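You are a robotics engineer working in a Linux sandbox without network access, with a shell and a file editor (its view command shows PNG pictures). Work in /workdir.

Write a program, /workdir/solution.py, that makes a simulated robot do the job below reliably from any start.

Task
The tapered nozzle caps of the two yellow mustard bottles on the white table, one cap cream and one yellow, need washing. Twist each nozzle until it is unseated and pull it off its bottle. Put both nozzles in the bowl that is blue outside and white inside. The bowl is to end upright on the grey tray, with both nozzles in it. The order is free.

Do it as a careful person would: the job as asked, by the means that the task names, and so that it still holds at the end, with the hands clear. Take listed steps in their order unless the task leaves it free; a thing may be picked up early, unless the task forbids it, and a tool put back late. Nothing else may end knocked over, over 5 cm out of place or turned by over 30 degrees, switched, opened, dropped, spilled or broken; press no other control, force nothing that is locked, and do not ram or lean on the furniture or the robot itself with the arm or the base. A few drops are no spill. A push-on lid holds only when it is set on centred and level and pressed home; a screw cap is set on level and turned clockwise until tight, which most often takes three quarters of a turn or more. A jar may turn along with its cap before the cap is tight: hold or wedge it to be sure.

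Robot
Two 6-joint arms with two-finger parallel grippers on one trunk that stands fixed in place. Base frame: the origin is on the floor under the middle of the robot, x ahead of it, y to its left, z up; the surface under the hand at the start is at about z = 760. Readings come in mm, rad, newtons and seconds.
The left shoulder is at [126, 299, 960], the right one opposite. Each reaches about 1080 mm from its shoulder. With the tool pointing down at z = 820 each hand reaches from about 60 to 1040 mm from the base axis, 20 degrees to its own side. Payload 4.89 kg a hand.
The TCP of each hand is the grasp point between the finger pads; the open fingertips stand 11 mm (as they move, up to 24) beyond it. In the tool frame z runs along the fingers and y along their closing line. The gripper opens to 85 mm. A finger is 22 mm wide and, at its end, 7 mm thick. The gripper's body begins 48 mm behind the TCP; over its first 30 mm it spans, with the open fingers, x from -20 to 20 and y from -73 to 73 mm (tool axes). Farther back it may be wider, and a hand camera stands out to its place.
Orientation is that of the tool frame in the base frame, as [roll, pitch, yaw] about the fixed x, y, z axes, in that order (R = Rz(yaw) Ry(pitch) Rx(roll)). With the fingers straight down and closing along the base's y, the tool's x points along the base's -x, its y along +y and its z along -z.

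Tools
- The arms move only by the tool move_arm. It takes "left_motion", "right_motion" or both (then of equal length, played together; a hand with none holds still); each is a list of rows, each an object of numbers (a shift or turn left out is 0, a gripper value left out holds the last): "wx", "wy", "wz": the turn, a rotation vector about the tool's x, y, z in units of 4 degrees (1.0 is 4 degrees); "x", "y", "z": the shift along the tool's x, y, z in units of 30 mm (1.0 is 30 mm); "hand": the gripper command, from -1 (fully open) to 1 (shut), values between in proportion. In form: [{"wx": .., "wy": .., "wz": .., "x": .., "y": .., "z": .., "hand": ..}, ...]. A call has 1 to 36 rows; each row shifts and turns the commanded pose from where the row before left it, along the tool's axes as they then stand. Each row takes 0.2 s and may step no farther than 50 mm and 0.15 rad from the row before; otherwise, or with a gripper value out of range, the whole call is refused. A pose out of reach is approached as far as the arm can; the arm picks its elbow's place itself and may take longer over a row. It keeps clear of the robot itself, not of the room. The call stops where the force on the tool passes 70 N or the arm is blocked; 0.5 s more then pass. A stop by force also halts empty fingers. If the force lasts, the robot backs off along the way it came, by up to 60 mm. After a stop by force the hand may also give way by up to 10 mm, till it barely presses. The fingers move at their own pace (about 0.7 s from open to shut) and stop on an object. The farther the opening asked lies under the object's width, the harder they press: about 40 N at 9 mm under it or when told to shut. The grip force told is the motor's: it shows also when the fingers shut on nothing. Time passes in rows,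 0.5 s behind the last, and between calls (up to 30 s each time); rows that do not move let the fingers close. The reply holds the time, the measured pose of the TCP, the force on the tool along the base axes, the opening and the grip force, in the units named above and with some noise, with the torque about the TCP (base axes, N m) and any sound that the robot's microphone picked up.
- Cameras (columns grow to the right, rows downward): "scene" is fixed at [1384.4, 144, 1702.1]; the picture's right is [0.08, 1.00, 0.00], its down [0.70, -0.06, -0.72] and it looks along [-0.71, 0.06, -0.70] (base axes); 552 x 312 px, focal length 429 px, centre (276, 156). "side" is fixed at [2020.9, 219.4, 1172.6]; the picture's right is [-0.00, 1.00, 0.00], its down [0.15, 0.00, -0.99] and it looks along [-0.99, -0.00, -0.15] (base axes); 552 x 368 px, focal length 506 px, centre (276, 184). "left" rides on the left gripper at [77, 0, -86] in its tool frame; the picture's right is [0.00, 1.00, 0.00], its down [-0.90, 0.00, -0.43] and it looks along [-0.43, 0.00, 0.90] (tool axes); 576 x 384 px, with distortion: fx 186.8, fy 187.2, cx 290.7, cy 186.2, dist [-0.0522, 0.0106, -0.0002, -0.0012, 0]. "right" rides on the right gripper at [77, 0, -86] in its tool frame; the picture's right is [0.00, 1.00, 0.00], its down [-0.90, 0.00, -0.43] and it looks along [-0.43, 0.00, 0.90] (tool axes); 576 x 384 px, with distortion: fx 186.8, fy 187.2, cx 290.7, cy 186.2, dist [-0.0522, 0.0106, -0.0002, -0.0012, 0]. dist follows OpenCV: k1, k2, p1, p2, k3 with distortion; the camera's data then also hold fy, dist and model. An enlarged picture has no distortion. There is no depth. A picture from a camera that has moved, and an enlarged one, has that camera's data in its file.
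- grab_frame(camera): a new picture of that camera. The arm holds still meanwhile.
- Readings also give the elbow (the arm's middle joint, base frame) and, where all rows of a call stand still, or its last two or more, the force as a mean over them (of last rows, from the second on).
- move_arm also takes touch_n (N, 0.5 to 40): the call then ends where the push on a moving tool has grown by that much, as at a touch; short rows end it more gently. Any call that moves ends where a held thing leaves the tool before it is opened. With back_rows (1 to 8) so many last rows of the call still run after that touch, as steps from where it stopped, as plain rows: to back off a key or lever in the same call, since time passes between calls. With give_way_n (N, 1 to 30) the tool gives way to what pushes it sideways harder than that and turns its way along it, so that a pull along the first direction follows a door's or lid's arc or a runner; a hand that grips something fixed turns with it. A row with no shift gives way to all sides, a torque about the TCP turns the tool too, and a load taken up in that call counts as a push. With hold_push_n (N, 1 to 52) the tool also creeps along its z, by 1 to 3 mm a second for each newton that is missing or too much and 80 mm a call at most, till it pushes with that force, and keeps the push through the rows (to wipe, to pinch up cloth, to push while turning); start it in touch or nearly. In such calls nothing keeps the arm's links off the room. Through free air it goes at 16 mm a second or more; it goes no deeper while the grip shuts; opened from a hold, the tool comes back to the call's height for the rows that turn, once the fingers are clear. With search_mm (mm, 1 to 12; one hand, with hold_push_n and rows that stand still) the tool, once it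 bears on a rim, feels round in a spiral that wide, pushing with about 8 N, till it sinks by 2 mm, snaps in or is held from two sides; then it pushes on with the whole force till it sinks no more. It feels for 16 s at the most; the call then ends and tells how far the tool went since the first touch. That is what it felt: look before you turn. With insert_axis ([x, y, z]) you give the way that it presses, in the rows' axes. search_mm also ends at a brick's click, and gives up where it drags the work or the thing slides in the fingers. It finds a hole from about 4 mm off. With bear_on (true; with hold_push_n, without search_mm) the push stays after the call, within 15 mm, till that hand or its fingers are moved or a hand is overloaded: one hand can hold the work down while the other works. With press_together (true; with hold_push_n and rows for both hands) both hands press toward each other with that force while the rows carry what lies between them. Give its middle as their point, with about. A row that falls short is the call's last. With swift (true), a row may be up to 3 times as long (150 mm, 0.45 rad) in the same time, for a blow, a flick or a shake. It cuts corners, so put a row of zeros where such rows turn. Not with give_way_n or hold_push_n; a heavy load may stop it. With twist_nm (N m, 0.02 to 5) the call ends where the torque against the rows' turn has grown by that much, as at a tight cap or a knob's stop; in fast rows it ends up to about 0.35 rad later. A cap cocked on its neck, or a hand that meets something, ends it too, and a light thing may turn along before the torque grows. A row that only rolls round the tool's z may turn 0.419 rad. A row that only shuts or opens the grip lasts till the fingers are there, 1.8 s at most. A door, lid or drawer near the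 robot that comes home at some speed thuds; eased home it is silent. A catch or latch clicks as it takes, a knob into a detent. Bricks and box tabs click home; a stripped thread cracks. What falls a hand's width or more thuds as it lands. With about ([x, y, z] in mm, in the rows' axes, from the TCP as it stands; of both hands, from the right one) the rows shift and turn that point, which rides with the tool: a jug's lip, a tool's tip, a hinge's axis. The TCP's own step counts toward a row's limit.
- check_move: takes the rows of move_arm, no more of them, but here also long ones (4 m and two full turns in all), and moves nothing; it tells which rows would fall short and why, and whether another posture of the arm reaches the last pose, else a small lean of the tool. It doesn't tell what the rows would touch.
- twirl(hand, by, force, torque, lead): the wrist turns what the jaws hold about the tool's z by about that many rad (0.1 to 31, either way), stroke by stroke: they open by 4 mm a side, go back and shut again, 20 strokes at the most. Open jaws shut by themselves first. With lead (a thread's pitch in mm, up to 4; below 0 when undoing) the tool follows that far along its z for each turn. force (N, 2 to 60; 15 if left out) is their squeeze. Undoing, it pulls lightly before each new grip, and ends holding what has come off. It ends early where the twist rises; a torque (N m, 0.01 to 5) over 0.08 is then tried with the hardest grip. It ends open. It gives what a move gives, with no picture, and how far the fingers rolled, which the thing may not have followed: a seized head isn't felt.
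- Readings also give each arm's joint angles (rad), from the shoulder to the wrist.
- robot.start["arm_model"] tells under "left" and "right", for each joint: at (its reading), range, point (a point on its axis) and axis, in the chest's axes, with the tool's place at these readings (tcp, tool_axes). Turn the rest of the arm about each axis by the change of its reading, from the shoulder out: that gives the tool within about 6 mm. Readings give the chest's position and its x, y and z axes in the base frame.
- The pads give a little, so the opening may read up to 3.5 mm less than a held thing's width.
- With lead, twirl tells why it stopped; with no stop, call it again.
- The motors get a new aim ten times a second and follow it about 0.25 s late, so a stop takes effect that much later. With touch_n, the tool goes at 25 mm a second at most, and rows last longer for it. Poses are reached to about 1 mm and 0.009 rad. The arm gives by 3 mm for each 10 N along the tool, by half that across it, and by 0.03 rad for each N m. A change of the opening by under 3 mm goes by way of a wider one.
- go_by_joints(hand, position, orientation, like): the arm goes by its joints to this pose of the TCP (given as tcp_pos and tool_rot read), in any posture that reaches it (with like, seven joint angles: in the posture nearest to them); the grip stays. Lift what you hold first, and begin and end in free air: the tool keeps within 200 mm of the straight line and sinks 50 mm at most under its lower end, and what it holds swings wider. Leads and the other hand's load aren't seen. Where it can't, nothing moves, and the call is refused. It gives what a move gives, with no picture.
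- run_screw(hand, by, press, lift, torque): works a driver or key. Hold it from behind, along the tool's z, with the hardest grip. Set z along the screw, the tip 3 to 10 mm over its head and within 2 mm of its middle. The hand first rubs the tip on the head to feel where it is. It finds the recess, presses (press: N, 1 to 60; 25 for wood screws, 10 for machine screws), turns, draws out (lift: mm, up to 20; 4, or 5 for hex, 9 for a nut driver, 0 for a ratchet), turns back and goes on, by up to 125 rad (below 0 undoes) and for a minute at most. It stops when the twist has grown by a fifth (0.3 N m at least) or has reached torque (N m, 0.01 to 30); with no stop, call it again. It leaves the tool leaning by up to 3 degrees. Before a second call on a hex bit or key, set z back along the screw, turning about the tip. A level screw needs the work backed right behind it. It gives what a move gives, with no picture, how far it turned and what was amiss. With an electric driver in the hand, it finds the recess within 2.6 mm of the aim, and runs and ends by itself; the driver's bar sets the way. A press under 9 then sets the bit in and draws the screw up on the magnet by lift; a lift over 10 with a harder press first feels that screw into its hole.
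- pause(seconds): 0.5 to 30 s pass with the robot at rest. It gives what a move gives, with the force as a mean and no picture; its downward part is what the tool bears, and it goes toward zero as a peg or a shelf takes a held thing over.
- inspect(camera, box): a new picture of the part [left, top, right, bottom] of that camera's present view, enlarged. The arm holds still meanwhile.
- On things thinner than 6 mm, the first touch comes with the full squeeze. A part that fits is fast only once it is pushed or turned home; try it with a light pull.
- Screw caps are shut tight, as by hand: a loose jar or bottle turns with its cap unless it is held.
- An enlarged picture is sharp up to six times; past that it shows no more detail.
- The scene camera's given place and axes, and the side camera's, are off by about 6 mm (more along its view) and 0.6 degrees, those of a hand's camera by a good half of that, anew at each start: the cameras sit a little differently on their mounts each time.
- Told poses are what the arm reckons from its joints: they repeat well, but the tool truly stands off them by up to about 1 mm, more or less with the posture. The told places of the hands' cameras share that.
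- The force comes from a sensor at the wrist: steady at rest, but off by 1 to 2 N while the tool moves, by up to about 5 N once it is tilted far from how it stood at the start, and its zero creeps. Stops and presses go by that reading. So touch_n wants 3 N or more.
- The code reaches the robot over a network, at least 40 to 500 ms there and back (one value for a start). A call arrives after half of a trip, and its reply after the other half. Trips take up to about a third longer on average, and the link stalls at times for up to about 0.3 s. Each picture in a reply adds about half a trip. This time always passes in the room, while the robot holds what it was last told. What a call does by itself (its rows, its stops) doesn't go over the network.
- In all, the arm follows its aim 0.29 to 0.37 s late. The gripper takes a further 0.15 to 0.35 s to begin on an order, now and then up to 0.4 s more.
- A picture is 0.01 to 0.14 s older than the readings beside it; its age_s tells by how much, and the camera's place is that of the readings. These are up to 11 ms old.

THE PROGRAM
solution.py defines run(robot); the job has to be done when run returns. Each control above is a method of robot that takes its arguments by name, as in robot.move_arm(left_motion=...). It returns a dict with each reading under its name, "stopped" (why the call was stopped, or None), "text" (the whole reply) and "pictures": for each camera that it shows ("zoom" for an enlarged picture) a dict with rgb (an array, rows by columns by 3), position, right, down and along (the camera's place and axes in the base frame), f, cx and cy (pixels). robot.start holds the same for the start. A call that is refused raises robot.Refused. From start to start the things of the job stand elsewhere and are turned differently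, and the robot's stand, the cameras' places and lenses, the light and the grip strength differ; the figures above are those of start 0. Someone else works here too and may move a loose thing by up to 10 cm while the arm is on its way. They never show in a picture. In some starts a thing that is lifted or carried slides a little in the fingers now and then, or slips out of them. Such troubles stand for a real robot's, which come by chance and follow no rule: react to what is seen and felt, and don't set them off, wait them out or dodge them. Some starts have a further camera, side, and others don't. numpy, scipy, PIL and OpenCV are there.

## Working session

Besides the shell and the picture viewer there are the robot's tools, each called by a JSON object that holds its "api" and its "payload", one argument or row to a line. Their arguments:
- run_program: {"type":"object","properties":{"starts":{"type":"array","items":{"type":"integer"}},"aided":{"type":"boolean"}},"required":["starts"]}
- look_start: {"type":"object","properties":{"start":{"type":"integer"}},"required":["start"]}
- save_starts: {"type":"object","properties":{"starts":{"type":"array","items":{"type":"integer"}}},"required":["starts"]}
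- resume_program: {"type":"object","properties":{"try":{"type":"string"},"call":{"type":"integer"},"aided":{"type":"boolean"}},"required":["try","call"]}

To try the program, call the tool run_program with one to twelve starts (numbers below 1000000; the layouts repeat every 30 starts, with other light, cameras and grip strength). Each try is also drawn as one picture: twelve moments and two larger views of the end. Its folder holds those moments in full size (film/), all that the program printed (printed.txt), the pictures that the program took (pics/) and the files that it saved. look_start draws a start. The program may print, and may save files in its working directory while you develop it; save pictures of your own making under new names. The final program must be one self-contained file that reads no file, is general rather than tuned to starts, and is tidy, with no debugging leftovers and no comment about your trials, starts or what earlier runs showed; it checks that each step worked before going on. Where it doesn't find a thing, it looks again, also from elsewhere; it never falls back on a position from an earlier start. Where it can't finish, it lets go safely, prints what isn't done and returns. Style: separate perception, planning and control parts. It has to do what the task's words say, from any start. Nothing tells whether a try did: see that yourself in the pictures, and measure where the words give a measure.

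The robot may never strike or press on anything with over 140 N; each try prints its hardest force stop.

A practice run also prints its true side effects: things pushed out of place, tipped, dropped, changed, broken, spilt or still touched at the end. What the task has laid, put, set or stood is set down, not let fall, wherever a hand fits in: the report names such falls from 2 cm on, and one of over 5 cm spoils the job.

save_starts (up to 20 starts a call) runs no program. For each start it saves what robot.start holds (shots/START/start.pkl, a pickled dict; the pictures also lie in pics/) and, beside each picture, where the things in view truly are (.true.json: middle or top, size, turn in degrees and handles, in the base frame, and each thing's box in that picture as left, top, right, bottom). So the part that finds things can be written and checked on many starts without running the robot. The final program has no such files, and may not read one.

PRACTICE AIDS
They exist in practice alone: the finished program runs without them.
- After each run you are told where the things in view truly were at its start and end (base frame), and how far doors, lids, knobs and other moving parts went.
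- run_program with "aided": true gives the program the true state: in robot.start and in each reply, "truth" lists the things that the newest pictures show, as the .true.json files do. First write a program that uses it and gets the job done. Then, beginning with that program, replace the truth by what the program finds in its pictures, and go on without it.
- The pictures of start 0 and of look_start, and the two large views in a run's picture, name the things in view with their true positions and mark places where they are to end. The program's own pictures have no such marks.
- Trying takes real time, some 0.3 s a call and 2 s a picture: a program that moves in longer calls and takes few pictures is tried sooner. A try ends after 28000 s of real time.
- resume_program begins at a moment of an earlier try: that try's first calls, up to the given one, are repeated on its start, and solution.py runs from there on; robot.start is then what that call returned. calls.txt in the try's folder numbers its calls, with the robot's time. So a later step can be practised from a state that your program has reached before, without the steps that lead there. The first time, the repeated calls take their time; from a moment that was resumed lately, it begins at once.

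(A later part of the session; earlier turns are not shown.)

```bash
cd /workdir/dev; cat src/c_perception.py
```

```text
# ======================================================================================
# Perception: pictures in, poses out
# ======================================================================================

DARK = 0.25                     # brightness, as a share of the table's, of the robot and the markers
MOUNT_ERROR = 4.0               # how far a camera may sit from its told place


class Picture:
    """A camera picture, with its colours scaled so that the table is (1, 1, 1)."""

    def __init__(self, data):
        self.origin = np.array(data["position"], float)
        self.axes = np.column_stack([data["right"], data["down"], data["along"]]).astype(float)
        self.focal = np.array([data["f"], data.get("fy", data["f"])], float)
        self.centre = np.array([data["cx"], data["cy"]], float) - 0.5
        self.distortion = np.array(data.get("dist", np.zeros(5)), float)
        rgb = np.asarray(data["rgb"], np.float32)
        self.size = np.array(rgb.shape[1::-1])
        self.colour = rgb / self._table_colour(rgb)
        self.brightness = self.colour.max(axis=2)

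    def _table_colour(self, rgb):
        rows, cols = np.mgrid[0:rgb.shape[0]:5, 0:rgb.shape[1]:5].reshape(2, -1)
        pixels = rgb[rows, cols]
        pale = pixels.min(axis=1) > 0.7 * pixels.max(axis=1)
        chosen = pale & over_table(self.on_level(np.column_stack([cols, rows]), TABLE_Z))
        pixels = pixels[chosen] if chosen.sum() > 100 else pixels
        level = pixels.sum(axis=1)
        low, high = np.percentile(level, [78, 95])
        return np.maximum(np.median(pixels[(level >= low) & (level <= high)], axis=0), 1.0)

    def rays(self, pixels):
        matrix = np.array([[self.focal[0], 0, self.centre[0]], [0, self.focal[1], self.centre[1]], [0, 0, 1]])
        flat = cv2.undistortPoints(np.asarray(pixels, float).reshape(-1, 1, 2), matrix, self.distortion)
        rays = np.column_stack([flat[:, 0], np.ones(len(flat))]) @ self.axes.T
        return rays / np.linalg.norm(rays, axis=1, keepdims=True)

    def on_level(self, pixels, z):
        """Where the pixels' rays meet a level plane; very far off if they don't."""
        rays = self.rays(pixels)
        reach = (z - self.origin[2]) / np.minimum(rays[:, 2], -1e-6)
        return self.origin + np.where(reach > 0, reach, 1e9)[:, None] * rays

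    def project(self, points):
        """Pixels of points, and which of them lie in the picture."""
        local = (np.asarray(points, float) - self.origin) @ self.axes
        flat = local[..., :2] / np.maximum(local[..., 2:], 1e-3)
        r2 = (flat ** 2).sum(axis=-1, keepdims=True)
        k1, k2 = self.distortion[:2]
        pixels = flat * (1 + k1 * r2 + k2 * r2 ** 2) * self.focal + self.centre
        seen = (local[..., 2] > 1) & (pixels >= 0).all(axis=-1) & (pixels <= self.size - 1).all(axis=-1)
        return pixels, seen

    def top_view(self, middle, half, step):
        """The picture redrawn on the level plane through `middle`: points, colours, validity."""
        offsets = np.arange(-round(half / step), round(half / step) + 1) * step
        dx, dy = np.meshgrid(offsets, offsets)
        points = middle + np.dstack([dx, dy, np.zeros_like(dx)])
        pixels, seen = self.project(points)
        pixels = np.clip(pixels, -1, 1e4).astype(np.float32)
        colour = cv2.remap(self.colour, pixels, None, cv2.INTER_LINEAR, borderMode=cv2.BORDER_REPLICATE)
        return points, colour, seen

    def grain(self, point):
        """Size of a pixel at a point."""
        return float((point - self.origin) @ self.axes[:, 2]) / self.focal[0]


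@dataclass(frozen=True, eq=False)
class Outline:
    """The edge of one yellow or cream patch, as rays from the camera."""
    picture: Picture
    rays: np.ndarray
    pixel: np.ndarray           # the patch's middle
    area: float                 # in pixels


def yellow_outlines(picture, least=0.14):
    """Outlines of the yellow and cream patches, leaving out what borders on dark things."""
    scale = 2
    colour = cv2.resize(cv2.GaussianBlur(picture.colour, (0, 0), 0.5), None, fx=scale, fy=scale)
    red, green, blue = cv2.split(colour)
    yellow = (red + green) / 2 - blue
    nearby = cv2.dilate(yellow, np.ones((4 * scale + 1,) * 2))
    mask = (yellow > least) & (yellow > 0.2 * red) & (yellow > 0.42 * nearby) & (green > 0.7 * red) & (green < 1.1 * red)
    mask = cv2.morphologyEx(mask.astype(np.uint8), cv2.MORPH_OPEN, np.ones((3, 3)))
    mask = cv2.morphologyEx(mask, cv2.MORPH_CLOSE, np.ones((5, 5)))
    hidden = cv2.erode(colour.max(axis=2), np.ones((4 * scale + 1,) * 2)) < 0.7 * DARK
    hidden[:3], hidden[-3:], hidden[:, :3], hidden[:, -3:] = True, True, True, True
    outlines = []
    for contour in cv2.findContours(mask, cv2.RETR_EXTERNAL, cv2.CHAIN_APPROX_NONE)[0]:
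        moments = cv2.moments(contour)
        edge = contour[:, 0]
        edge = edge[~hidden[edge[:, 1], edge[:, 0]]]
        if moments["m00"] < 12 * scale ** 2 or len(edge) < 12:
            continue
        edge = edge[::max(1, len(edge) // 90)]
        middle = np.array([moments["m10"], moments["m01"]]) / moments["m00"]
        outlines.append(Outline(picture, picture.rays((edge + 0.5) / scale - 0.5),
                                (middle + 0.5) / scale - 0.5, moments["m00"] / scale ** 2))
    return outlines


def ray_points(origin, rays, middle, half, step):
    """Points along each ray, around its nearest approach to `middle`."""
    reach = (rays @ (middle - origin))[:, None] + np.arange(-half, half + step, step)
    return origin + reach[..., None] * rays[:, None]


def bottle_misfit(outline, bottle, shift=np.zeros(3), step=2.5):
    """By how much each ray of an outline misses (+) or cuts (-) the bottle."""
    picture = outline.picture
    points = ray_points(picture.origin + picture.axes @ shift, outline.rays, bottle.foot + 93 * UP, 100, step)
    return bottle_distance((points - bottle.foot) @ rot_z(bottle.yaw), bottle.capped).min(axis=1)


def fit_bottle(outlines, guess, step=2.5):
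    """Fit an upright bottle to outlines from one camera, along with that camera's mounting error.

    Returns the bottle and the share of the outlines that it explains.
    """
    def unpack(x):
        return replace(guess, foot=at_height(x[:2], TABLE_Z), yaw=x[2] / 40), x[3:]

    slack = [0.6 + 0.5 * outline.picture.grain(guess.foot + 93 * UP) for outline in outlines]

    def misfit(x):
        bottle, shift = unpack(x)
        return np.concatenate([bottle_misfit(o, bottle, shift, step) / s for o, s in zip(outlines, slack)])

    def residuals(x, width):
        error = misfit(x) / width
        return np.concatenate([np.sign(error) * np.sqrt(np.log1p(error ** 2)) * width, x[3:] / MOUNT_ERROR])

    x = np.array([guess.foot[0], guess.foot[1], 40 * guess.yaw, 0, 0, 0])
    for width in (8.0, 1.0):
        x = least_squares(residuals, x, args=(width,), max_nfev=14, xtol=1e-5, ftol=1e-3, method="trf").x
    return unpack(x)[0], float(np.mean(np.abs(misfit(x)) < 1.6))


def bottle_coverage(picture, bottle):
    """Share of the bottle's body that is yellow in the picture, of what is in view and not behind the robot."""
    across, height = np.meshgrid(np.linspace(-36, 36, 7), np.linspace(10, 130, 13))
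    points = bottle.foot + across[..., None] * heading(bottle.yaw) + height[..., None] * UP
    pixels, seen = picture.project(points.reshape(-1, 3))
    cols, rows = np.round(pixels[seen]).astype(int).T
    colour = picture.colour[rows, cols][picture.brightness[rows, cols] > DARK]
    if len(colour) < 0.3 * across.size:
        return 0.0
    return float(np.mean(colour[:, 2] < 0.6 * colour[:, 1]))


def find_bottles(picture, capped=True, near=None, within=math.inf):
    """Upright bottles in a picture, best first, each as (bottle, outline, quality)."""
    found = []
    for outline in yellow_outlines(picture):
        middle = picture.on_level(outline.pixel, TABLE_Z + 85)[0]
        if near is not None and picture.origin[2] < TABLE_Z + 220:
            middle = picture.origin + picture.rays(outline.pixel)[0] * norm(near + 85 * UP - picture.origin)
        if not over_table(middle) or (near is not None and flat_distance(middle, near) > within + 60):
            continue
        if not 1500 < outline.area * picture.grain(middle) ** 2 < 60000:
            continue
        sight = bearing(middle - picture.origin)
        fits = [fit_bottle([outline], Bottle(at_height(middle, TABLE_Z), sight + rad(turn), capped), step=5.0)
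                for turn in (15, 65, 115, 165)]
        bottle, quality = max(fits, key=lambda fit: fit[1] - 0.1 * np.mean(
            np.minimum(np.abs(bottle_misfit(outline, fit[0])), 3)))
        bottle, quality = fit_bottle([outline], bottle)
        if quality > 0.55 and bottle_coverage(picture, bottle) > 0.45 and \
                (near is None or flat_distance(bottle.foot, near) < within):
            found.append((bottle, outline, quality))
    return sorted(found, key=lambda entry: -entry[2])


def find_rim(picture, near, within):
    """The bowl's foot, from the circle of its rim, within reach of `near`; with a score up to 1."""
    step = 1.5
    radii = BOWL_RADIUS + np.arange(-4.5, 4.6, 1.5)
    border = math.ceil(radii[-1] / step) + 1
    points, colour, seen = picture.top_view(near + BOWL_HEIGHT * UP, within + border * step, step)
    colour = cv2.GaussianBlur(colour, (0, 0), 0.8)
    gx, gy = (cv2.Sobel(colour, cv2.CV_32F, *order, scale=1 / (8 * step)) for order in ((1, 0), (0, 1)))
    xx, xy, yy = (gx * gx).sum(axis=2), (gx * gy).sum(axis=2), (gy * gy).sum(axis=2)
    usable = cv2.erode((seen & (colour.max(axis=2) > 0.7 * DARK)).astype(np.uint8), np.ones((5, 5)))
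    strength = np.sqrt(xx + yy)
    strength = usable * strength / (strength + 0.012 / max(1.0, picture.grain(near) / step))
    size = len(points) - 2 * border
    votes = np.zeros((len(radii), size, size), np.float32)
    counts = np.zeros((size, size), np.float32)
    angles = np.linspace(0, 2 * math.pi, 90, endpoint=False)

    def window(image, radius, c, s):
        col, row = border + round(radius * c / step), border + round(radius * s / step)
        return image[row:row + size, col:col + size]

    for c, s in zip(np.cos(angles), np.sin(angles)):
        radial = strength * ((c * c * xx + 2 * c * s * xy + s * s * yy) / (xx + yy + 1e-12)) ** 6
        counts += window(usable, BOWL_RADIUS, c, s)
        for k, radius in enumerate(radii):
            votes[k] += window(radial, radius, c, s)
    votes /= np.maximum(counts, 0.7 * len(angles))
    k, row, col = np.unravel_index(votes.argmax(), votes.shape)
    return at_height(points[row + border, col + border], near[2]), float(votes[k, row, col])


def bowl_near(picture, near, within):
    """The foot of an upright bowl, white inside, within reach of `near`; or None."""
    foot, score = find_rim(picture, near, within)
    _, inside, seen = picture.top_view(foot + BOWL_HEIGHT * UP, 48, 4)
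    inside = inside[seen & (inside.max(axis=2) > DARK)]
    if score > 0.48 and len(inside) > 150 and np.mean(inside.min(axis=1) > 0.42) > 0.5:
        return foot
    return None


def find_bowl(picture):
    """The foot of the bowl that is blue outside and white inside, anywhere in a picture; or None."""
    red, green, blue = cv2.split(cv2.GaussianBlur(picture.colour, (0, 0), 0.6))
    mask = (blue - red > 0.05) & (red < 0.88 * blue) & (blue - green > 0.8 * (green - red))
    count, _, stats, middles = cv2.connectedComponentsWithStats(mask.astype(np.uint8))
    patches = picture.on_level(middles, TABLE_Z + 0.8 * BOWL_HEIGHT)
    order = [i for i in np.argsort(-stats[:, cv2.CC_STAT_AREA]) if i > 0 and over_table(patches[i])]
    for index in order[:12]:
        foot = bowl_near(picture, at_height(patches[index], TABLE_Z), 100)
        if foot is not None and flat_distance(foot, patches[index]) < 105:
            return foot
    return None


def match_tray(picture, near, within, step, yaws, white_from, bowl):
    """The best place for a grey rounded rectangle with white round it, and its score."""
    border = math.ceil(250 / step)
    points, colour, seen = picture.top_view(at_height(near, TABLE_Z + TRAY_RIM), within + border * step, step)
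    if bowl is not None:
        for height in (20, BOWL_HEIGHT):
            share = (picture.origin[2] - bowl[2] - height) / (picture.origin[2] - points[0, 0, 2])
            crossing = picture.origin + share * (points - picture.origin)
            seen &= np.linalg.norm((crossing - bowl)[..., :2], axis=2) > BOWL_RADIUS + 10
    level, tint = colour.mean(axis=2), np.ptp(colour, axis=2)
    grey = (seen & (level > 0.33) & (level < white_from) & (tint < 0.16 * level)).astype(np.float32)
    white = (seen & (level >= white_from) & (tint < 0.2)).astype(np.float32)
    floor = (seen & (level > 0.2) & (tint > 0.2 * level)).astype(np.float32)
    offsets = points[:2 * border + 1, :2 * border + 1] - points[border, border]
    matches = []
    for yaw in yaws:
        inset = Tray(np.zeros(3), yaw).inset(offsets)
        inner, ring = (inset > 0).astype(np.float32), ((inset < 0) & (inset > -35)).astype(np.float32)
        score = (cv2.matchTemplate(grey - white - floor, inner / inner.sum(), cv2.TM_CCORR)
                 + cv2.matchTemplate(white - grey, 0.5 * ring / ring.sum(), cv2.TM_CCORR))
        score[~over_table(points[border:-border, border:-border])] = -1
        row, col = np.unravel_index(score.argmax(), score.shape)
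        matches.append((float(score[row, col]), Tray(at_height(points[row + border, col + border], TABLE_Z), yaw)))
    return max(matches, key=lambda match: match[0])


def find_tray(picture, near=None, within=None, bowl=None):
    """The grey tray, anywhere or within reach of `near`, with the bowl possibly in front; or None."""
    if near is None:
        (x0, x1), (y0, y1) = TABLE_AREA
        near, within = np.array([(x0 + x1) / 2, (y0 + y1) / 2, TABLE_Z]), (y1 - y0) / 2
    matches = []
    for white_from in (0.7, 0.78, 0.88):
        _, rough = match_tray(picture, near, within, 10.0, np.radians(np.arange(0, 180, 7.5)), white_from, bowl)
        yaws = rough.yaw + np.radians(np.arange(-6, 6.1, 1.5))
        matches.append(match_tray(picture, rough.middle, 24, 3.0, yaws, white_from, bowl))
    score, tray = max(matches, key=lambda match: match[0])
    return tray if score > (0.7 if bowl is None else 0.5) else None
```

```bash
cd /workdir/dev; cat src/d_planning.py
```

```text
# ======================================================================================
# Planning: arm kinematics, clearances, and the choice of grasps and paths
# ======================================================================================

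HOLDER, TWISTER = "left", "right"
OTHER = {"left": "right", "right": "left"}

UPPER_ARM, FOREARM, WRIST_OFFSET, WRIST_LINK, WRIST_TO_TCP = 425.0, 392.0, 134.0, 100.0, 242.0
TOOL_AT_ZERO = np.array([[-1.0, 0, 0], [0, 0, 1], [0, 1, 0]])
CAMERA_IN_TOOL = np.array([77.0, 0.0, -86.0])
FULL_OPENING = 85.0
LEAST_ELBOW_BEND = 0.25
STAND_FRONT, STAND_TOP = 200.0, 800.0
MARGIN = 14.0

HOLD_HEIGHT, HOLD_SHORT, HOLD_PITCH = 95.0, 8.0, rad(30)    # the grip on a bottle's body
BOTTLE_LIFT = 12.0
CAP_GRIP = 22.5                 # TCP above the collar's lower edge, with the fingertips level with that edge
CAP_HOVER = 60.0
RIM_LEAN = rad(15)              # the slope of the bowl's wall at its rim
BOWL_LIFT = 42.0


class Arm:
    """Kinematics of one arm, elbow up. The left arm is the mirror image of the right."""

    def __init__(self, side, start):
        model = start["arm_model"][side]
        self.mirror = np.diag([1.0, 1.0 if side == "right" else -1.0, 1.0])
        self.base = np.array(start["chest position"]) + model["point"][0]
        self.low, self.high = np.delete(np.array(model["range"]), 2, axis=0).T + [[0.06], [-0.06]]
        self.low[2] = LEAST_ELBOW_BEND

    def _chain(self, q):
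        """Elbow and first wrist point in the arm's plane, wrist centre, the plane's axes and the tool's."""
        plane = self.mirror @ rot_z(q[0])
        wrist_tilt = rot_y(q[1] + q[2] - q[3])
        elbow = self.base + plane @ rot_y(q[1])[:, 2] * UPPER_ARM
        forearm_end = elbow + plane @ rot_y(q[1] + q[2])[:, 2] * FOREARM
        wrist = forearm_end + plane @ (wrist_tilt[:, 0] * WRIST_LINK + [0, WRIST_OFFSET, 0])
        return elbow, forearm_end, wrist, plane, plane @ wrist_tilt @ rot_x(-q[4]) @ rot_y(q[5]) @ TOOL_AT_ZERO @ self.mirror

    def pose(self, q):
        _, _, wrist, _, axes = self._chain(q)
        return Pose(wrist + WRIST_TO_TCP * axes[:, 2], axes)

    def joints(self, pose):
        """Joint angles that reach a pose well inside their ranges, or None."""
        wrist = self.mirror @ (pose.p - WRIST_TO_TCP * pose.axes[:, 2] - self.base)
        radius = math.hypot(wrist[0], wrist[1])
        if radius < WRIST_OFFSET + 60:
            return None
        q1 = bearing(wrist) - math.asin(WRIST_OFFSET / radius)
        wrist, axes = rot_z(-q1) @ wrist, rot_z(-q1) @ self.mirror @ pose.axes @ self.mirror
        q5 = math.acos(np.clip(axes[1, 2], -1, 1))
        tilt = math.atan2(-axes[0, 2], -axes[2, 2])
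        out, up = wrist[0] - WRIST_LINK * math.cos(tilt), wrist[2] + WRIST_LINK * math.sin(tilt)
        bend = (out ** 2 + up ** 2 - UPPER_ARM ** 2 - FOREARM ** 2) / (2 * UPPER_ARM * FOREARM)
        if abs(bend) > 1:
            return None
        q3 = math.acos(bend)
        q2 = math.atan2(out, up) - math.atan2(FOREARM * math.sin(q3), UPPER_ARM + FOREARM * bend)
        roll = (rot_y(tilt) @ rot_x(-q5)).T @ axes @ TOOL_AT_ZERO.T
        q = np.array([q1, q2, q3, q2 + q3 - tilt, q5, math.atan2(roll[0, 2], roll[0, 0])])
        return q if (q > self.low).all() and (q < self.high).all() else None

    def facing(self, point):
        """Azimuth of a downward tool at a point, with the wrist roll at its middle."""
        offset = point - self.base
        swing = math.asin(min(1.0, WRIST_OFFSET / math.hypot(offset[0], offset[1])))
        return bearing(offset) - self.mirror[1, 1] * swing

    def spheres(self, q, opening):
        """Spheres (x, y, z, radius) that cover the hand with the wrist, the forearm, and the arm's root."""
        elbow, forearm_end, wrist, plane, axes = self._chain(q)
        half, inward = opening / 2, plane[:, 1]
        finger = np.array([[0, half + 4, 8, 12], [0, half + 5, -12, 14], [0, half + 9, -36, 19], [0, 36 + half / 3, -62, 24]])
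        hand = np.vstack([finger, finger * [1, -1, 1, 1],
                          [[0, 0, -84, 36], [82, 0, -96, 21], [52, 0, -114, 14], [-42, 0, -102, 28]],
                          [[0, 0, -back, 44] for back in (122, 160, 200, 242, 275)]])
        hand[:, :3] = wrist + (hand[:, :3] + WRIST_TO_TCP * UP) @ axes.T

        def link(start, end, count, radius):
            return np.column_stack([np.linspace(start, end, count), np.full(count, radius)])

        corner = forearm_end + WRIST_OFFSET * inward
        behind = corner + 0.3 * (corner - wrist)
        hand = np.vstack([hand, link(wrist, behind, 4, 46.0)[1:]])
        forearm = np.vstack([link(forearm_end + 100 * inward, forearm_end - 20 * inward, 4, 48.0),
                             link(forearm_end, elbow, 9, 50.0), link(elbow, elbow + 150 * inward, 4, 66.0)])
        shoulder = self.base + 138 * inward
        root = np.vstack([link(elbow + 138 * inward, shoulder, 9, 56.0), link(shoulder + 15 * inward, self.base, 4, 70.0),
                          link(self.base + 20 * UP, self.base - 120 * UP, 3, 74.0)])
        return hand, forearm, root


def sphere_gap(some, others):
    distances = np.linalg.norm(some[:, None, :3] - others[None, :, :3], axis=2)
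    return float((distances - some[:, None, 3] - others[None, :, 3]).min())


def bottle_spheres(bottle):
    body = [[*(bottle.foot + side * heading(bottle.yaw) + height * UP), 30.0]
            for side in (-18, 18) for height in (10, 45, 80, 115)]
    return np.array(body + [[*(bottle.foot + 160 * UP), 25.0]])


def bowl_spheres(foot):
    rim = [[*(foot + 55 * heading(angle) + 55 * UP), 24.0] for angle in np.arange(12) * math.pi / 6]
    return np.array(rim + [[*(foot + 28 * UP), 42.0]])


@dataclass(frozen=True, eq=False)
class Layout:
    """Where the things are believed to be."""
    bottles: tuple = ()
    bowl: np.ndarray = None
    tray: Tray = None

    def with_bottle(self, index, bottle):
        return replace(self, bottles=self.bottles[:index] + (bottle,) + self.bottles[index + 1:])

    def clearance(self, spheres, table=True):
        """Least distance from spheres to the things, and to the table and the robot's stand."""
        def to_prism(outside, top):
            above = z - top
            return np.minimum(np.maximum(outside, above), 0) + np.hypot(np.maximum(outside, 0), np.maximum(above, 0))

        points, z = spheres[:, :3], spheres[:, 2]
        gaps = [z - TABLE_Z, to_prism(points[:, 0] - STAND_FRONT, STAND_TOP)] if table else [np.full(len(z), 1e3)]
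        for bottle in filter(None, self.bottles):
            local = (points - bottle.foot) @ rot_z(bottle.yaw)
            body = np.hypot(np.maximum(np.abs(local[:, 0]) - 20, 0), local[:, 1]) - 28
            gaps.append(to_prism(body, bottle.foot[2] + 142))
            gaps.append(to_prism(np.hypot(local[:, 0], local[:, 1]) - 18, bottle.foot[2] + (188 if bottle.capped else 162)))
        if self.bowl is not None:
            gaps.append(to_prism(np.linalg.norm((points - self.bowl)[:, :2], axis=1) - 76, self.bowl[2] + BOWL_HEIGHT))
        if self.tray is not None:
            gaps.append(to_prism(-self.tray.inset(points), TABLE_Z + TRAY_RIM))
        return float((np.min(gaps, axis=0) - spheres[:, 3]).min())


@dataclass(frozen=True)
class HoldStyle:
    """How the holding hand comes at a bottle."""
    azimuth: float              # of the bottle's width, seen from the end that the hand comes from
    skew: float                 # the hand's turn off that direction, for bottles at the edge of reach
    back: float                 # how far behind the grip the approach begins
    swing: float                # its further turn at that beginning

    def poses(self, bottle):
        """Where the approach begins, and the grip."""
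        azimuth = self.azimuth + wrap(bottle.yaw - self.azimuth, math.pi) + self.skew
        grip = Pose(bottle.foot + HOLD_HEIGHT * UP - HOLD_SHORT * heading(azimuth), tool_axes(azimuth, HOLD_PITCH))
        azimuth += self.swing
        ready = Pose(grip.p + 135 * UP - self.back * heading(azimuth), tool_axes(azimuth, HOLD_PITCH))
        return ready, grip


def carried(pose, start, end, turn):
    """Where a hand gets to when the point `start` of its load goes to `end`, turning about the vertical."""
    return Pose(end + rot_z(turn) @ (pose.p - start), rot_z(turn) @ pose.axes)


def carry_path(pose, stations, turn, lift, step=22.0):
    """Poses that carry a load, lifted, through stations; with the load's place and turn at each."""
    lengths = np.cumsum([0] + [flat_distance(a, b) for a, b in zip(stations, stations[1:])]) + 1e-6 * np.arange(len(stations))
    count = max(1, math.ceil(lengths[-1] / step), math.ceil(abs(turn) / 0.08))
    path = []
    for share in np.linspace(0, 1, count + 1):
        place = np.array([np.interp(share * lengths[-1], lengths, [s[k] for s in stations]) for k in (0, 1)] + [stations[0][2] + lift])
        path.append((carried(pose, stations[0], place, share * turn), place, share * turn))
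    return path


def detours(start, end):
    """The straight way between two places, then ways that bend to either side."""
    yield [start, end]
    if flat_distance(start, end) > 80:
        across = heading(bearing(end - start) + math.pi / 2)
        for offset in (90, -90, 180, -180):
            bend = (start + end) / 2 + offset * across
            if bend[0] > min(start[0], end[0]) - 10:
                yield [start, bend, end]


class Planner:
    """Chooses reachable poses and clear paths, given the arms' joint angles and the layout."""

    def __init__(self, start, joints_of, opening_of):
        self.arms = {side: Arm(side, start) for side in OTHER}
        self.joints_of, self.opening_of = joints_of, opening_of

    def body(self, side, q=None):
        return np.vstack(self.arms[side].spheres(self.joints_of(side) if q is None else q, self.opening_of(side)))

    def clearance(self, side, q, layout, other=None, opening=FULL_OPENING):
        """Room round an arm: to the layout, to its own root, and to the spheres `other`."""
        hand, forearm, root = self.arms[side].spheres(q, opening)
        gap = min(layout.clearance(np.vstack([hand, forearm])), sphere_gap(hand, root), sphere_gap(hand[:14], forearm[4:]))
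        return gap if other is None else min(gap, sphere_gap(np.vstack([hand, forearm, root]), other) - 8)

    def passable(self, side, poses, layout, other=None, opening=FULL_OPENING, margin=MARGIN):
        """Whether the arm can go through these nearby poses in turn, without a change of posture."""
        angles = [self.arms[side].joints(pose) for pose in poses]
        if any(q is None for q in angles) or any(np.abs(a - b).max() > 0.8 for a, b in zip(angles, angles[1:])):
            return False
        return all(self.clearance(side, q, layout, other, opening) > margin for q in angles)

    def _raised(self, side, q, by):
        arm = self.arms[side]
        pose = arm.pose(q)
        inward = -heading(bearing(pose.p - arm.base))
        options = (arm.joints(pose.shifted(by * UP + pull * inward)) for pull in (0, 30, 60, 100, 150))
        return next((raised for raised in options if raised is not None), q) if by else q

    def routes(self, side, goal, layout, step=38.0):
        """Clear paths through free air to a pose, as lists of poses; the simplest first."""
        arm, other, opening = self.arms[side], self.body(OTHER[side]), self.opening_of(side)
        first, last = self.joints_of(side), arm.joints(goal)
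        if last is None:
            return
        ends = [self.clearance(side, q, layout, other, opening) for q in (first, last)]
        if ends[1] < 4:
            return
        margin = min(MARGIN + 6, min(ends) - 2)
        rest = arm.joints(self.rest(side))
        for via_rest in (False, True):
            for rise, drop in ((0, 0), (60, 0), (0, 60), (70, 70), (140, 0), (0, 140), (150, 150), (240, 240)):
                knots = [first, self._raised(side, first, rise)] + [rest] * via_rest + [self._raised(side, last, drop), last]
                angles = []
                for a, b in zip(knots, knots[1:]):
                    probe = [arm.pose(q) for q in np.linspace(a, b, 7)]
                    distance, angle = np.max([p.gap(n) for p, n in zip(probe, probe[1:])], axis=0) * 6
                    angles += list(np.linspace(a, b, math.ceil(max(distance / step, angle / 0.13) - 1e-6) + 1)[1:])
                if all(self.clearance(side, q, layout, other, opening) > margin for q in angles):
                    yield [arm.pose(q) for q in angles[:-1]] + [goal]

    def rest(self, side):
        """A pose high up and out of the other arm's way."""
        arm = self.arms[side]
        place = arm.base + arm.mirror @ [430, -130 if side == HOLDER else 20, 170]
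        return Pose(place, tool_axes(arm.facing(place)))

    def viewpoints(self, side, target, azimuth, elevation, distance):
        """Poses that put a target in the clear part of the hand's picture, from ever more different sides."""
        axes_at = lambda angle: tool_axes(angle, min(math.pi / 2, elevation + rad(6)))
        for turn in np.radians([0, 30, -30, 60, -60, 90, -90, 130, -130, 180]):
            sight = math.cos(elevation) * heading(azimuth + turn) - math.sin(elevation) * UP
            pose = Pose(target - distance * sight - axes_at(azimuth + turn) @ CAMERA_IN_TOOL, axes_at(azimuth + turn))
            q = self.arms[side].joints(pose)
            if q is not None and q[2] > 0.4:
                yield pose

    # ---- bottles

    def holds(self, layout, index):
        """Ways for the holding hand to take a bottle by its body, the squarest first."""
        bottle, others = layout.bottles[index], layout.with_bottle(index, None)
        ends = sorted((bottle.yaw, bottle.yaw + math.pi), key=lambda end: abs(wrap(end + rad(75))))
        for size in (0, 5, 10, 15, 20, 25):
            for end in ends:
                outward = math.copysign(1, wrap(bearing(bottle.foot - self.arms[HOLDER].base) - end))
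                for back, swing in ((60, 0), (60, 12), (30, 12), (30, 24)):
                    style = HoldStyle(end, outward * rad(size), back, outward * rad(swing))
                    ready, grip = style.poses(bottle)
                    if self.passable(HOLDER, [ready] + ready.line_to(grip, 25, 0.1), others):
                        yield style
                        break

    def twist_pose(self, foot, roll, above=0.0):
        """The twisting hand over a bottle's cap, with its last joint at `roll`."""
        place = at_height(foot, TABLE_Z + CAP_SEAT + CAP_GRIP + above)
        return Pose(place, tool_axes(self.arms[TWISTER].facing(place) - roll))

    def can_twist_at(self, foot, holder_q, layout):
        """Whether the twisting hand can work on a bottle here, clear of the holding arm."""
        hand, forearm, root = self.arms[HOLDER].spheres(holder_q, BOTTLE_THICKNESS)
        holder = np.vstack([hand[13:], forearm, root])
        for above in (CAP_HOVER, 0.0):
            q = self.arms[TWISTER].joints(self.twist_pose(foot, 0.0, above))
            if q is None or q[2] < 0.55 or self.clearance(TWISTER, q, layout) < MARGIN:
                return False
            own_hand, own_forearm, own_root = self.arms[TWISTER].spheres(q, FULL_OPENING)
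            if sphere_gap(np.vstack([own_hand[13:], own_forearm, own_root]), holder) < 45:
                return False
        return True

    def bottle_carry(self, grip, bottle, place, turn, others):
        """Poses that carry a held bottle low over the table to a place, or None."""
        for stations in detours(bottle.foot, place):
            path = carry_path(grip, stations, turn, BOTTLE_LIFT)
            loads = (bottle_spheres(Bottle(foot, bottle.yaw + angle)) for _, foot, angle in path)
            margin = min(25.0, others.clearance(bottle_spheres(bottle), False) - 2,
                         others.clearance(bottle_spheres(Bottle(place, bottle.yaw + turn)), False) - 2)
            poses = [pose for pose, _, _ in path]
            if all(others.clearance(load, False) > margin for load in loads) and \
                    self.passable(HOLDER, poses, others, opening=BOTTLE_THICKNESS):
                return poses
        return None

    def to_bench(self, grip, bottle, others):
        """Ways to bring a held bottle to where both hands can work on it: (place, turn, poses), best first.

        With no poses, it can stay where it is.
        """
        holder = self.arms[HOLDER]
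        if self.can_twist_at(bottle.foot, holder.joints(grip), others):
            yield bottle.foot, 0.0, []
        azimuth = bearing(grip.axes[:, 2])
        turns = [0.0] + [wrap(rad(wanted) - azimuth) for wanted in (-150, -120, -90, -60, -30, 0)]
        places = [np.array([x, y, TABLE_Z]) for x in range(560, 860, 30) for y in range(-150, 400, 30)]
        options = [(flat_distance(place, bottle.foot) + 80 * abs(turn) + 0.5 * max(0, 640 - place[0])
                    + 40 * abs(wrap(azimuth + turn + math.pi / 2)), n, place, turn)
                   for n, (place, turn) in enumerate((p, t) for p in places for t in turns)]
        for _, _, place, turn in sorted(options):
            if flat_distance(place, self.arms[TWISTER].base) > 870:
                continue
            there = carried(grip, bottle.foot, place, turn)
            if others.clearance(bottle_spheres(Bottle(place, bottle.yaw + turn)), False) > 45 and \
                    self.passable(HOLDER, [there], others, margin=25) and \
                    self.can_twist_at(place, holder.joints(there), others):
                poses = self.bottle_carry(grip, bottle, place, turn, others)
                if poses:
                    yield place, turn, poses

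    def withdrawal(self, grip, others):
        """Poses that take the open holding hand up and away from a bottle, or None."""
        azimuth = bearing(grip.axes[:, 2])
        outward = math.copysign(1, wrap(bearing(grip.p - self.arms[HOLDER].base) - azimuth))
        for back, swing in ((60, 0), (60, 12), (30, 12), (30, 24)):
            turned = azimuth + outward * rad(swing)
            poses = grip.line_to(Pose(grip.p + 135 * UP - back * heading(turned), tool_axes(turned, HOLD_PITCH)), 15, 0.1)
            if self.passable(HOLDER, poses, others, margin=6):
                return poses
        return None

    def to_home(self, grip, bottle, home, net_turn, others):
        """Ways to bring a held bottle back to where it stood: (place, turn, poses), the most exact first.

        `net_turn` is how far the bottle has been turned since it stood there.
        """
        inward = heading(bearing(self.arms[HOLDER].base - home.foot))
        options = [(abs(slant) + 0.8 * short, slant, short) for slant in range(-20, 21, 4) for short in (0, 10, 20, 28)]
        for _, slant, short in sorted(options):
            place, turn = home.foot + short * inward, rad(slant) - net_turn
            there = carried(grip, bottle.foot, place, turn)
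            if self.passable(HOLDER, [there], others, margin=8) and self.withdrawal(there, others):
                poses = self.bottle_carry(grip, bottle, place, turn, others)
                if poses:
                    yield place, turn, poses

    # ---- bowl

    @staticmethod
    def rim_grip(foot, angle, flip):
        """One finger inside the bowl and one outside, leaning like its wall, on the side toward `angle`."""
        lean = from_rotvec(RIM_LEAN * heading(angle + math.pi / 2))
        place = foot + (BOWL_RADIUS - 1) * heading(angle) + (BOWL_HEIGHT - 1) * UP
        return Pose(place, lean @ tool_axes(angle + flip * math.pi / 2))

    def bowl_carries(self, side, grip, foot, places, layout):
        """Ways to carry the bowl, held by `grip`, to one of the places: (place, turn, poses)."""
        others = replace(layout, bowl=None)
        for place in places:
            for turn in np.radians([0, 25, -25, 50, -50, 80, -80]):
                there = carried(grip, foot, place, turn)
                if not self.passable(side, [there, there.backed(70)], others, opening=55):
                    continue
                for stations in detours(foot, place):
                    path = carry_path(grip, stations, turn, BOWL_LIFT)
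                    bottles = replace(others, tray=None)
                    margin = min(30.0, bottles.clearance(bowl_spheres(foot), False) - 3)
                    poses = [pose for pose, _, _ in path]
                    if all(bottles.clearance(bowl_spheres(p), False) > margin for _, p, _ in path) and \
                            self.passable(side, poses, others, opening=10):
                        yield place, turn, poses
                        break

    def tray_places(self, side, tray):
        """Places on the tray for the bowl: its middle, then nearer to an arm."""
        toward = heading(bearing(self.arms[side].base - tray.middle))
        places = [tray.middle + step * toward + TRAY_FLOOR * UP for step in (0, 25, 50)]
        return [place for place in places if tray.inset(place) > BOWL_RADIUS + 22]

    def bowl_grips(self, layout):
        """Ways to take the bowl and bring it to the tray, or else half way: (side, angle, flip, relay)."""
        foot, others = layout.bowl, replace(layout, bowl=None)
        for relay in (False, True):
            for side in (TWISTER, HOLDER):
                options = []
                for angle in np.radians(np.arange(0, 360, 20)):
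                    for flip in (1, -1):
                        grip = self.rim_grip(foot, angle, flip)
                        angles = [self.arms[side].joints(pose) for pose in (grip, grip.backed(75))]
                        if all(q is not None and q[2] > 0.45 for q in angles):
                            room = min(self.clearance(side, q, replace(others, tray=None), opening=55) for q in angles)
                            if room > MARGIN:
                                cost = 0.5 * abs(angles[0][5]) + 2 * max(0, 1 - angles[1][2]) - min(room, 40) / 10
                                options.append((cost, angle, flip))
                for _, angle, flip in sorted(options):
                    places = self.relay_places(layout) if relay else self.tray_places(side, layout.tray)
                    if next(self.bowl_carries(side, self.rim_grip(foot, angle, flip), foot, places, layout), None):
                        yield side, angle, flip, relay

    @staticmethod
    def relay_places(layout):
        """Free places on the table nearer to the tray, where one hand can leave the bowl for the other."""
        places = [layout.bowl + share * at_height(layout.tray.middle - layout.bowl, 0) for share in (0.6, 0.5, 0.4, 0.3)]
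        return [place for place in places if replace(layout, bowl=None).clearance(bowl_spheres(place), False) > 20]
```

```bash
cd /workdir/dev; cat src/e_control.py src/z_debug.py; cat build.sh
```

```text
# ======================================================================================
# Control: the robot's calls
# ======================================================================================

ROWS_PER_CALL = 36
MM_PER_UNIT, RAD_PER_UNIT = 30.0, rad(4)
ROW_SHIFT, ROW_TURN, ROW_ROLL = 48.0, 0.148, 0.41


class Setback(Exception):
    """A step did not work out as planned; it may be tried again after a new look."""


class Hands:
    """Moves the hands through poses in the base frame, and takes pictures."""

    def __init__(self, robot):
        self.robot = robot
        self.state = robot.start
        self.aim = {side: self.pose(side) for side in OTHER}

    def _call(self, tool, **arguments):
        reply = getattr(self.robot, tool)(**arguments)
        if "left_tcp_pos" in reply:
            self.state = reply
        return reply

    def pose(self, side):
        axes = Rotation.from_euler("xyz", self.state[f"{side}_tool_rot"]).as_matrix()
        return Pose(np.array(self.state[f"{side}_tcp_pos"], float), axes)

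    def joints(self, side):
        return np.delete(self.state[f"{side}_joint angles"], 2)

    def opening(self, side):
        return self.state[f"{side}_width"]

    def grips(self, side, least, most):
        """Whether the fingers press on something of such a width."""
        return least <= self.opening(side) <= most and self.state[f"{side}_grasp_force"] > 10

    def load(self, side):
        """The mean force on the resting tool."""
        reply = self._call("pause", seconds=0.5)
        return np.array(reply.get(f"{side}_mean force", reply[f"{side}_force"]), float)

    def picture(self, camera):
        return Picture(self._call("grab_frame", camera=camera)["pictures"][camera])

    @staticmethod
    def _rows(start, poses):
        rows = []
        for before, after in zip([start] + poses, poses):
            shift = before.axes.T @ (after.p - before.p) / MM_PER_UNIT
            turn = to_rotvec(before.axes.T @ after.axes) / RAD_PER_UNIT
            rows.append(dict(zip(("x", "y", "z", "wx", "wy", "wz"), np.round([*shift, *turn], 6).tolist())))
        return rows

    def reaches(self, side, poses):
        """Whether the robot, by its own check, can follow these poses."""
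        sample = poses[::-1][::math.ceil(len(poses) / ROWS_PER_CALL)][::-1]
        try:
            reply = self._call("check_move", **{f"{side}_motion": self._rows(self.aim[side], sample)})
        except self.robot.Refused:
            return True
        return f"{side} hand would fall short" not in reply

    def follow(self, side, poses, **options):
        """Go through poses; returns why the robot stopped early, or None."""
        path = []
        for pose in poses:
            path += (path[-1] if path else self.aim[side]).line_to(pose, ROW_SHIFT, ROW_TURN)
        for first in range(0, len(path), ROWS_PER_CALL):
            part = path[first:first + ROWS_PER_CALL]
            stop = self._call("move_arm", **{f"{side}_motion": self._rows(self.aim[side], part)}, **options)["stopped"]
            distance, angle = self.pose(side).gap(part[-1])
            if stop or distance > 12 or angle > 0.08:
                self.aim[side] = self._nearest([self.aim[side]] + part, self.pose(side))
                return stop or "the hand fell short"
            self.aim[side] = part[-1]
        return None

    @staticmethod
    def _nearest(path, pose):
        """Where on a path a stopped hand is taken to be; where it is measured, if that is well off the path."""
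        fine = [p for before, after in zip(path, path[1:]) for p in before.line_to(after, 0.7, 0.02)]
        nearest = min(fine + path[:1], key=lambda p: np.dot(p.gap(pose), (1, 100)))
        distance, angle = nearest.gap(pose)
        return nearest if distance < 3 and angle < 0.03 else pose

    def go(self, side, poses, **options):
        """Go through poses, expecting to meet nothing."""
        stop = self.follow(side, poses, **options)
        if stop:
            raise Setback(f"the {side} hand was stopped: {stop}")

    def line(self, side, goal, step):
        return self.aim[side].line_to(goal, step, ROW_TURN)

    def shift(self, side, by, step):
        return self.line(side, self.aim[side].shifted(by), step)

    def correct(self, side):
        """Take up what the free hand is off its aim."""
        goal = self.aim[side]
        distance, angle = self.pose(side).gap(goal)
        if distance > 2 or angle > 0.02:
            self.aim[side] = self.pose(side)
            self.go(side, [goal])

    def roll(self, side, angle):
        """Turn quickly about the tool's own axis."""
        count = math.ceil(abs(angle) / ROW_ROLL)
        stop = self._call("move_arm", **{f"{side}_motion": [{"wz": angle / count / RAD_PER_UNIT}] * count})["stopped"]
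        self.aim[side] = Pose(self.aim[side].p, self.aim[side].axes @ rot_z(angle))
        if stop or self.pose(side).gap(self.aim[side])[1] > 0.1:
            self.aim[side] = self.pose(side)
            raise Setback(f"the {side} wrist did not turn: {stop}")

    def set_opening(self, side, width):
        """Open the fingers to a width; to 0, they grip."""
        if width == 0 or abs(self.opening(side) - width) > 3:
            self._call("move_arm", **{f"{side}_motion": [{"hand": 1 - 2 * width / FULL_OPENING}]})

    def set_down(self, side, expected, gently=16.0, spare=12.0):
        """Lower the hand until its load touches, about `expected` further down; returns how far it went."""
        top = self.pose(side).p[2]
        stop = self.follow(side, self.shift(side, -(expected - gently) * UP, 5), touch_n=4) if expected > gently + 3 else None
        if not stop:
            self.follow(side, self.shift(side, -(expected + spare - top + self.aim[side].p[2]) * UP, 2), touch_n=3.5)
        return top - self.pose(side).p[2]


# ---- development logging (not part of the final program)
import sys as _sys
np.set_printoptions(precision=1, suppress=True, linewidth=200)
_call0 = Hands._call
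_n = [0, None]
def _dbg(self, tool, **a):
    r = _call0(self, tool, **a); _n[0] += 1
    f = _sys._getframe(1); names = []
    while f:
        if isinstance(f.f_locals.get('self'), Job) and f.f_code.co_name not in ('run', 'attempt', '<genexpr>'): names.append(f.f_code.co_name)
        f = f.f_back
    side = 'left' if 'left_motion' in a else 'right' if 'right_motion' in a else None
    line = f"#{_n[0]} {r.get('clock', '')} {'<'.join(names[:2])} {tool}"
    if tool == 'check_move':
        if len(r['text']) > 60: print(line, r['text'][:300])
    elif side:
        rows = a[side + '_motion']
        print(line, side[0].upper(), len(rows), rows[0].get('hand', ''), r[side + '_tcp_pos'], 'F', r[side + '_force'], 'T', r[side + '_torque'], 'w', r[side + '_width'], r[side + '_grasp_force'], ('STOP ' + r['stopped'][:150]) if r['stopped'] else '',
              *[l for l in r['text'].split('\n') if not l.startswith(('left', 'right', 'chest', 'clock', 'stopped'))])
    else:
        print(line, a, *([r.get('right_mean force'), r.get('left_mean force')] if tool == 'pause' else []))
    if r.get('truth'):
        t = [(x['name'][:6], [int(v) for v in x['centre']], int(x['yaw']), x['tilt']) for x in r['truth'] if 'centre' in x and x['name'] != 'marker board']
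        new = [x for x in t if x not in (_n[1] or [])]
        if new: print('      truth', *new)
        _n[1] = t + [x for x in (_n[1] or []) if x[0] not in [y[0] for y in t]]
    return r
Hands._call = _dbg
def _setattr(self, k, v):
    old = self.__dict__.get(k); self.__dict__[k] = v
    if k == 'layout' and old is not None:
        for i, b in enumerate(v.bottles):
            if i >= len(old.bottles) or b is not old.bottles[i]: print('      est bottle', i, b.foot[:2], round(math.degrees(wrap(b.yaw)), 1), b.capped)
        if v.bowl is not old.bowl: print('      est bowl', v.bowl)
        if v.tray is not old.tray: print('      est tray', v.tray.middle[:2], round(math.degrees(v.tray.yaw)))
Job.__setattr__ = _setattr
#!/bin/bash
cd /workdir; cat dev/src/[a-f]_*.py > solution.py
[ "$1" = dbg ] && cat dev/src/z_debug.py >> solution.py
python3 -m py_compile solution.py && wc -l solution.py
```

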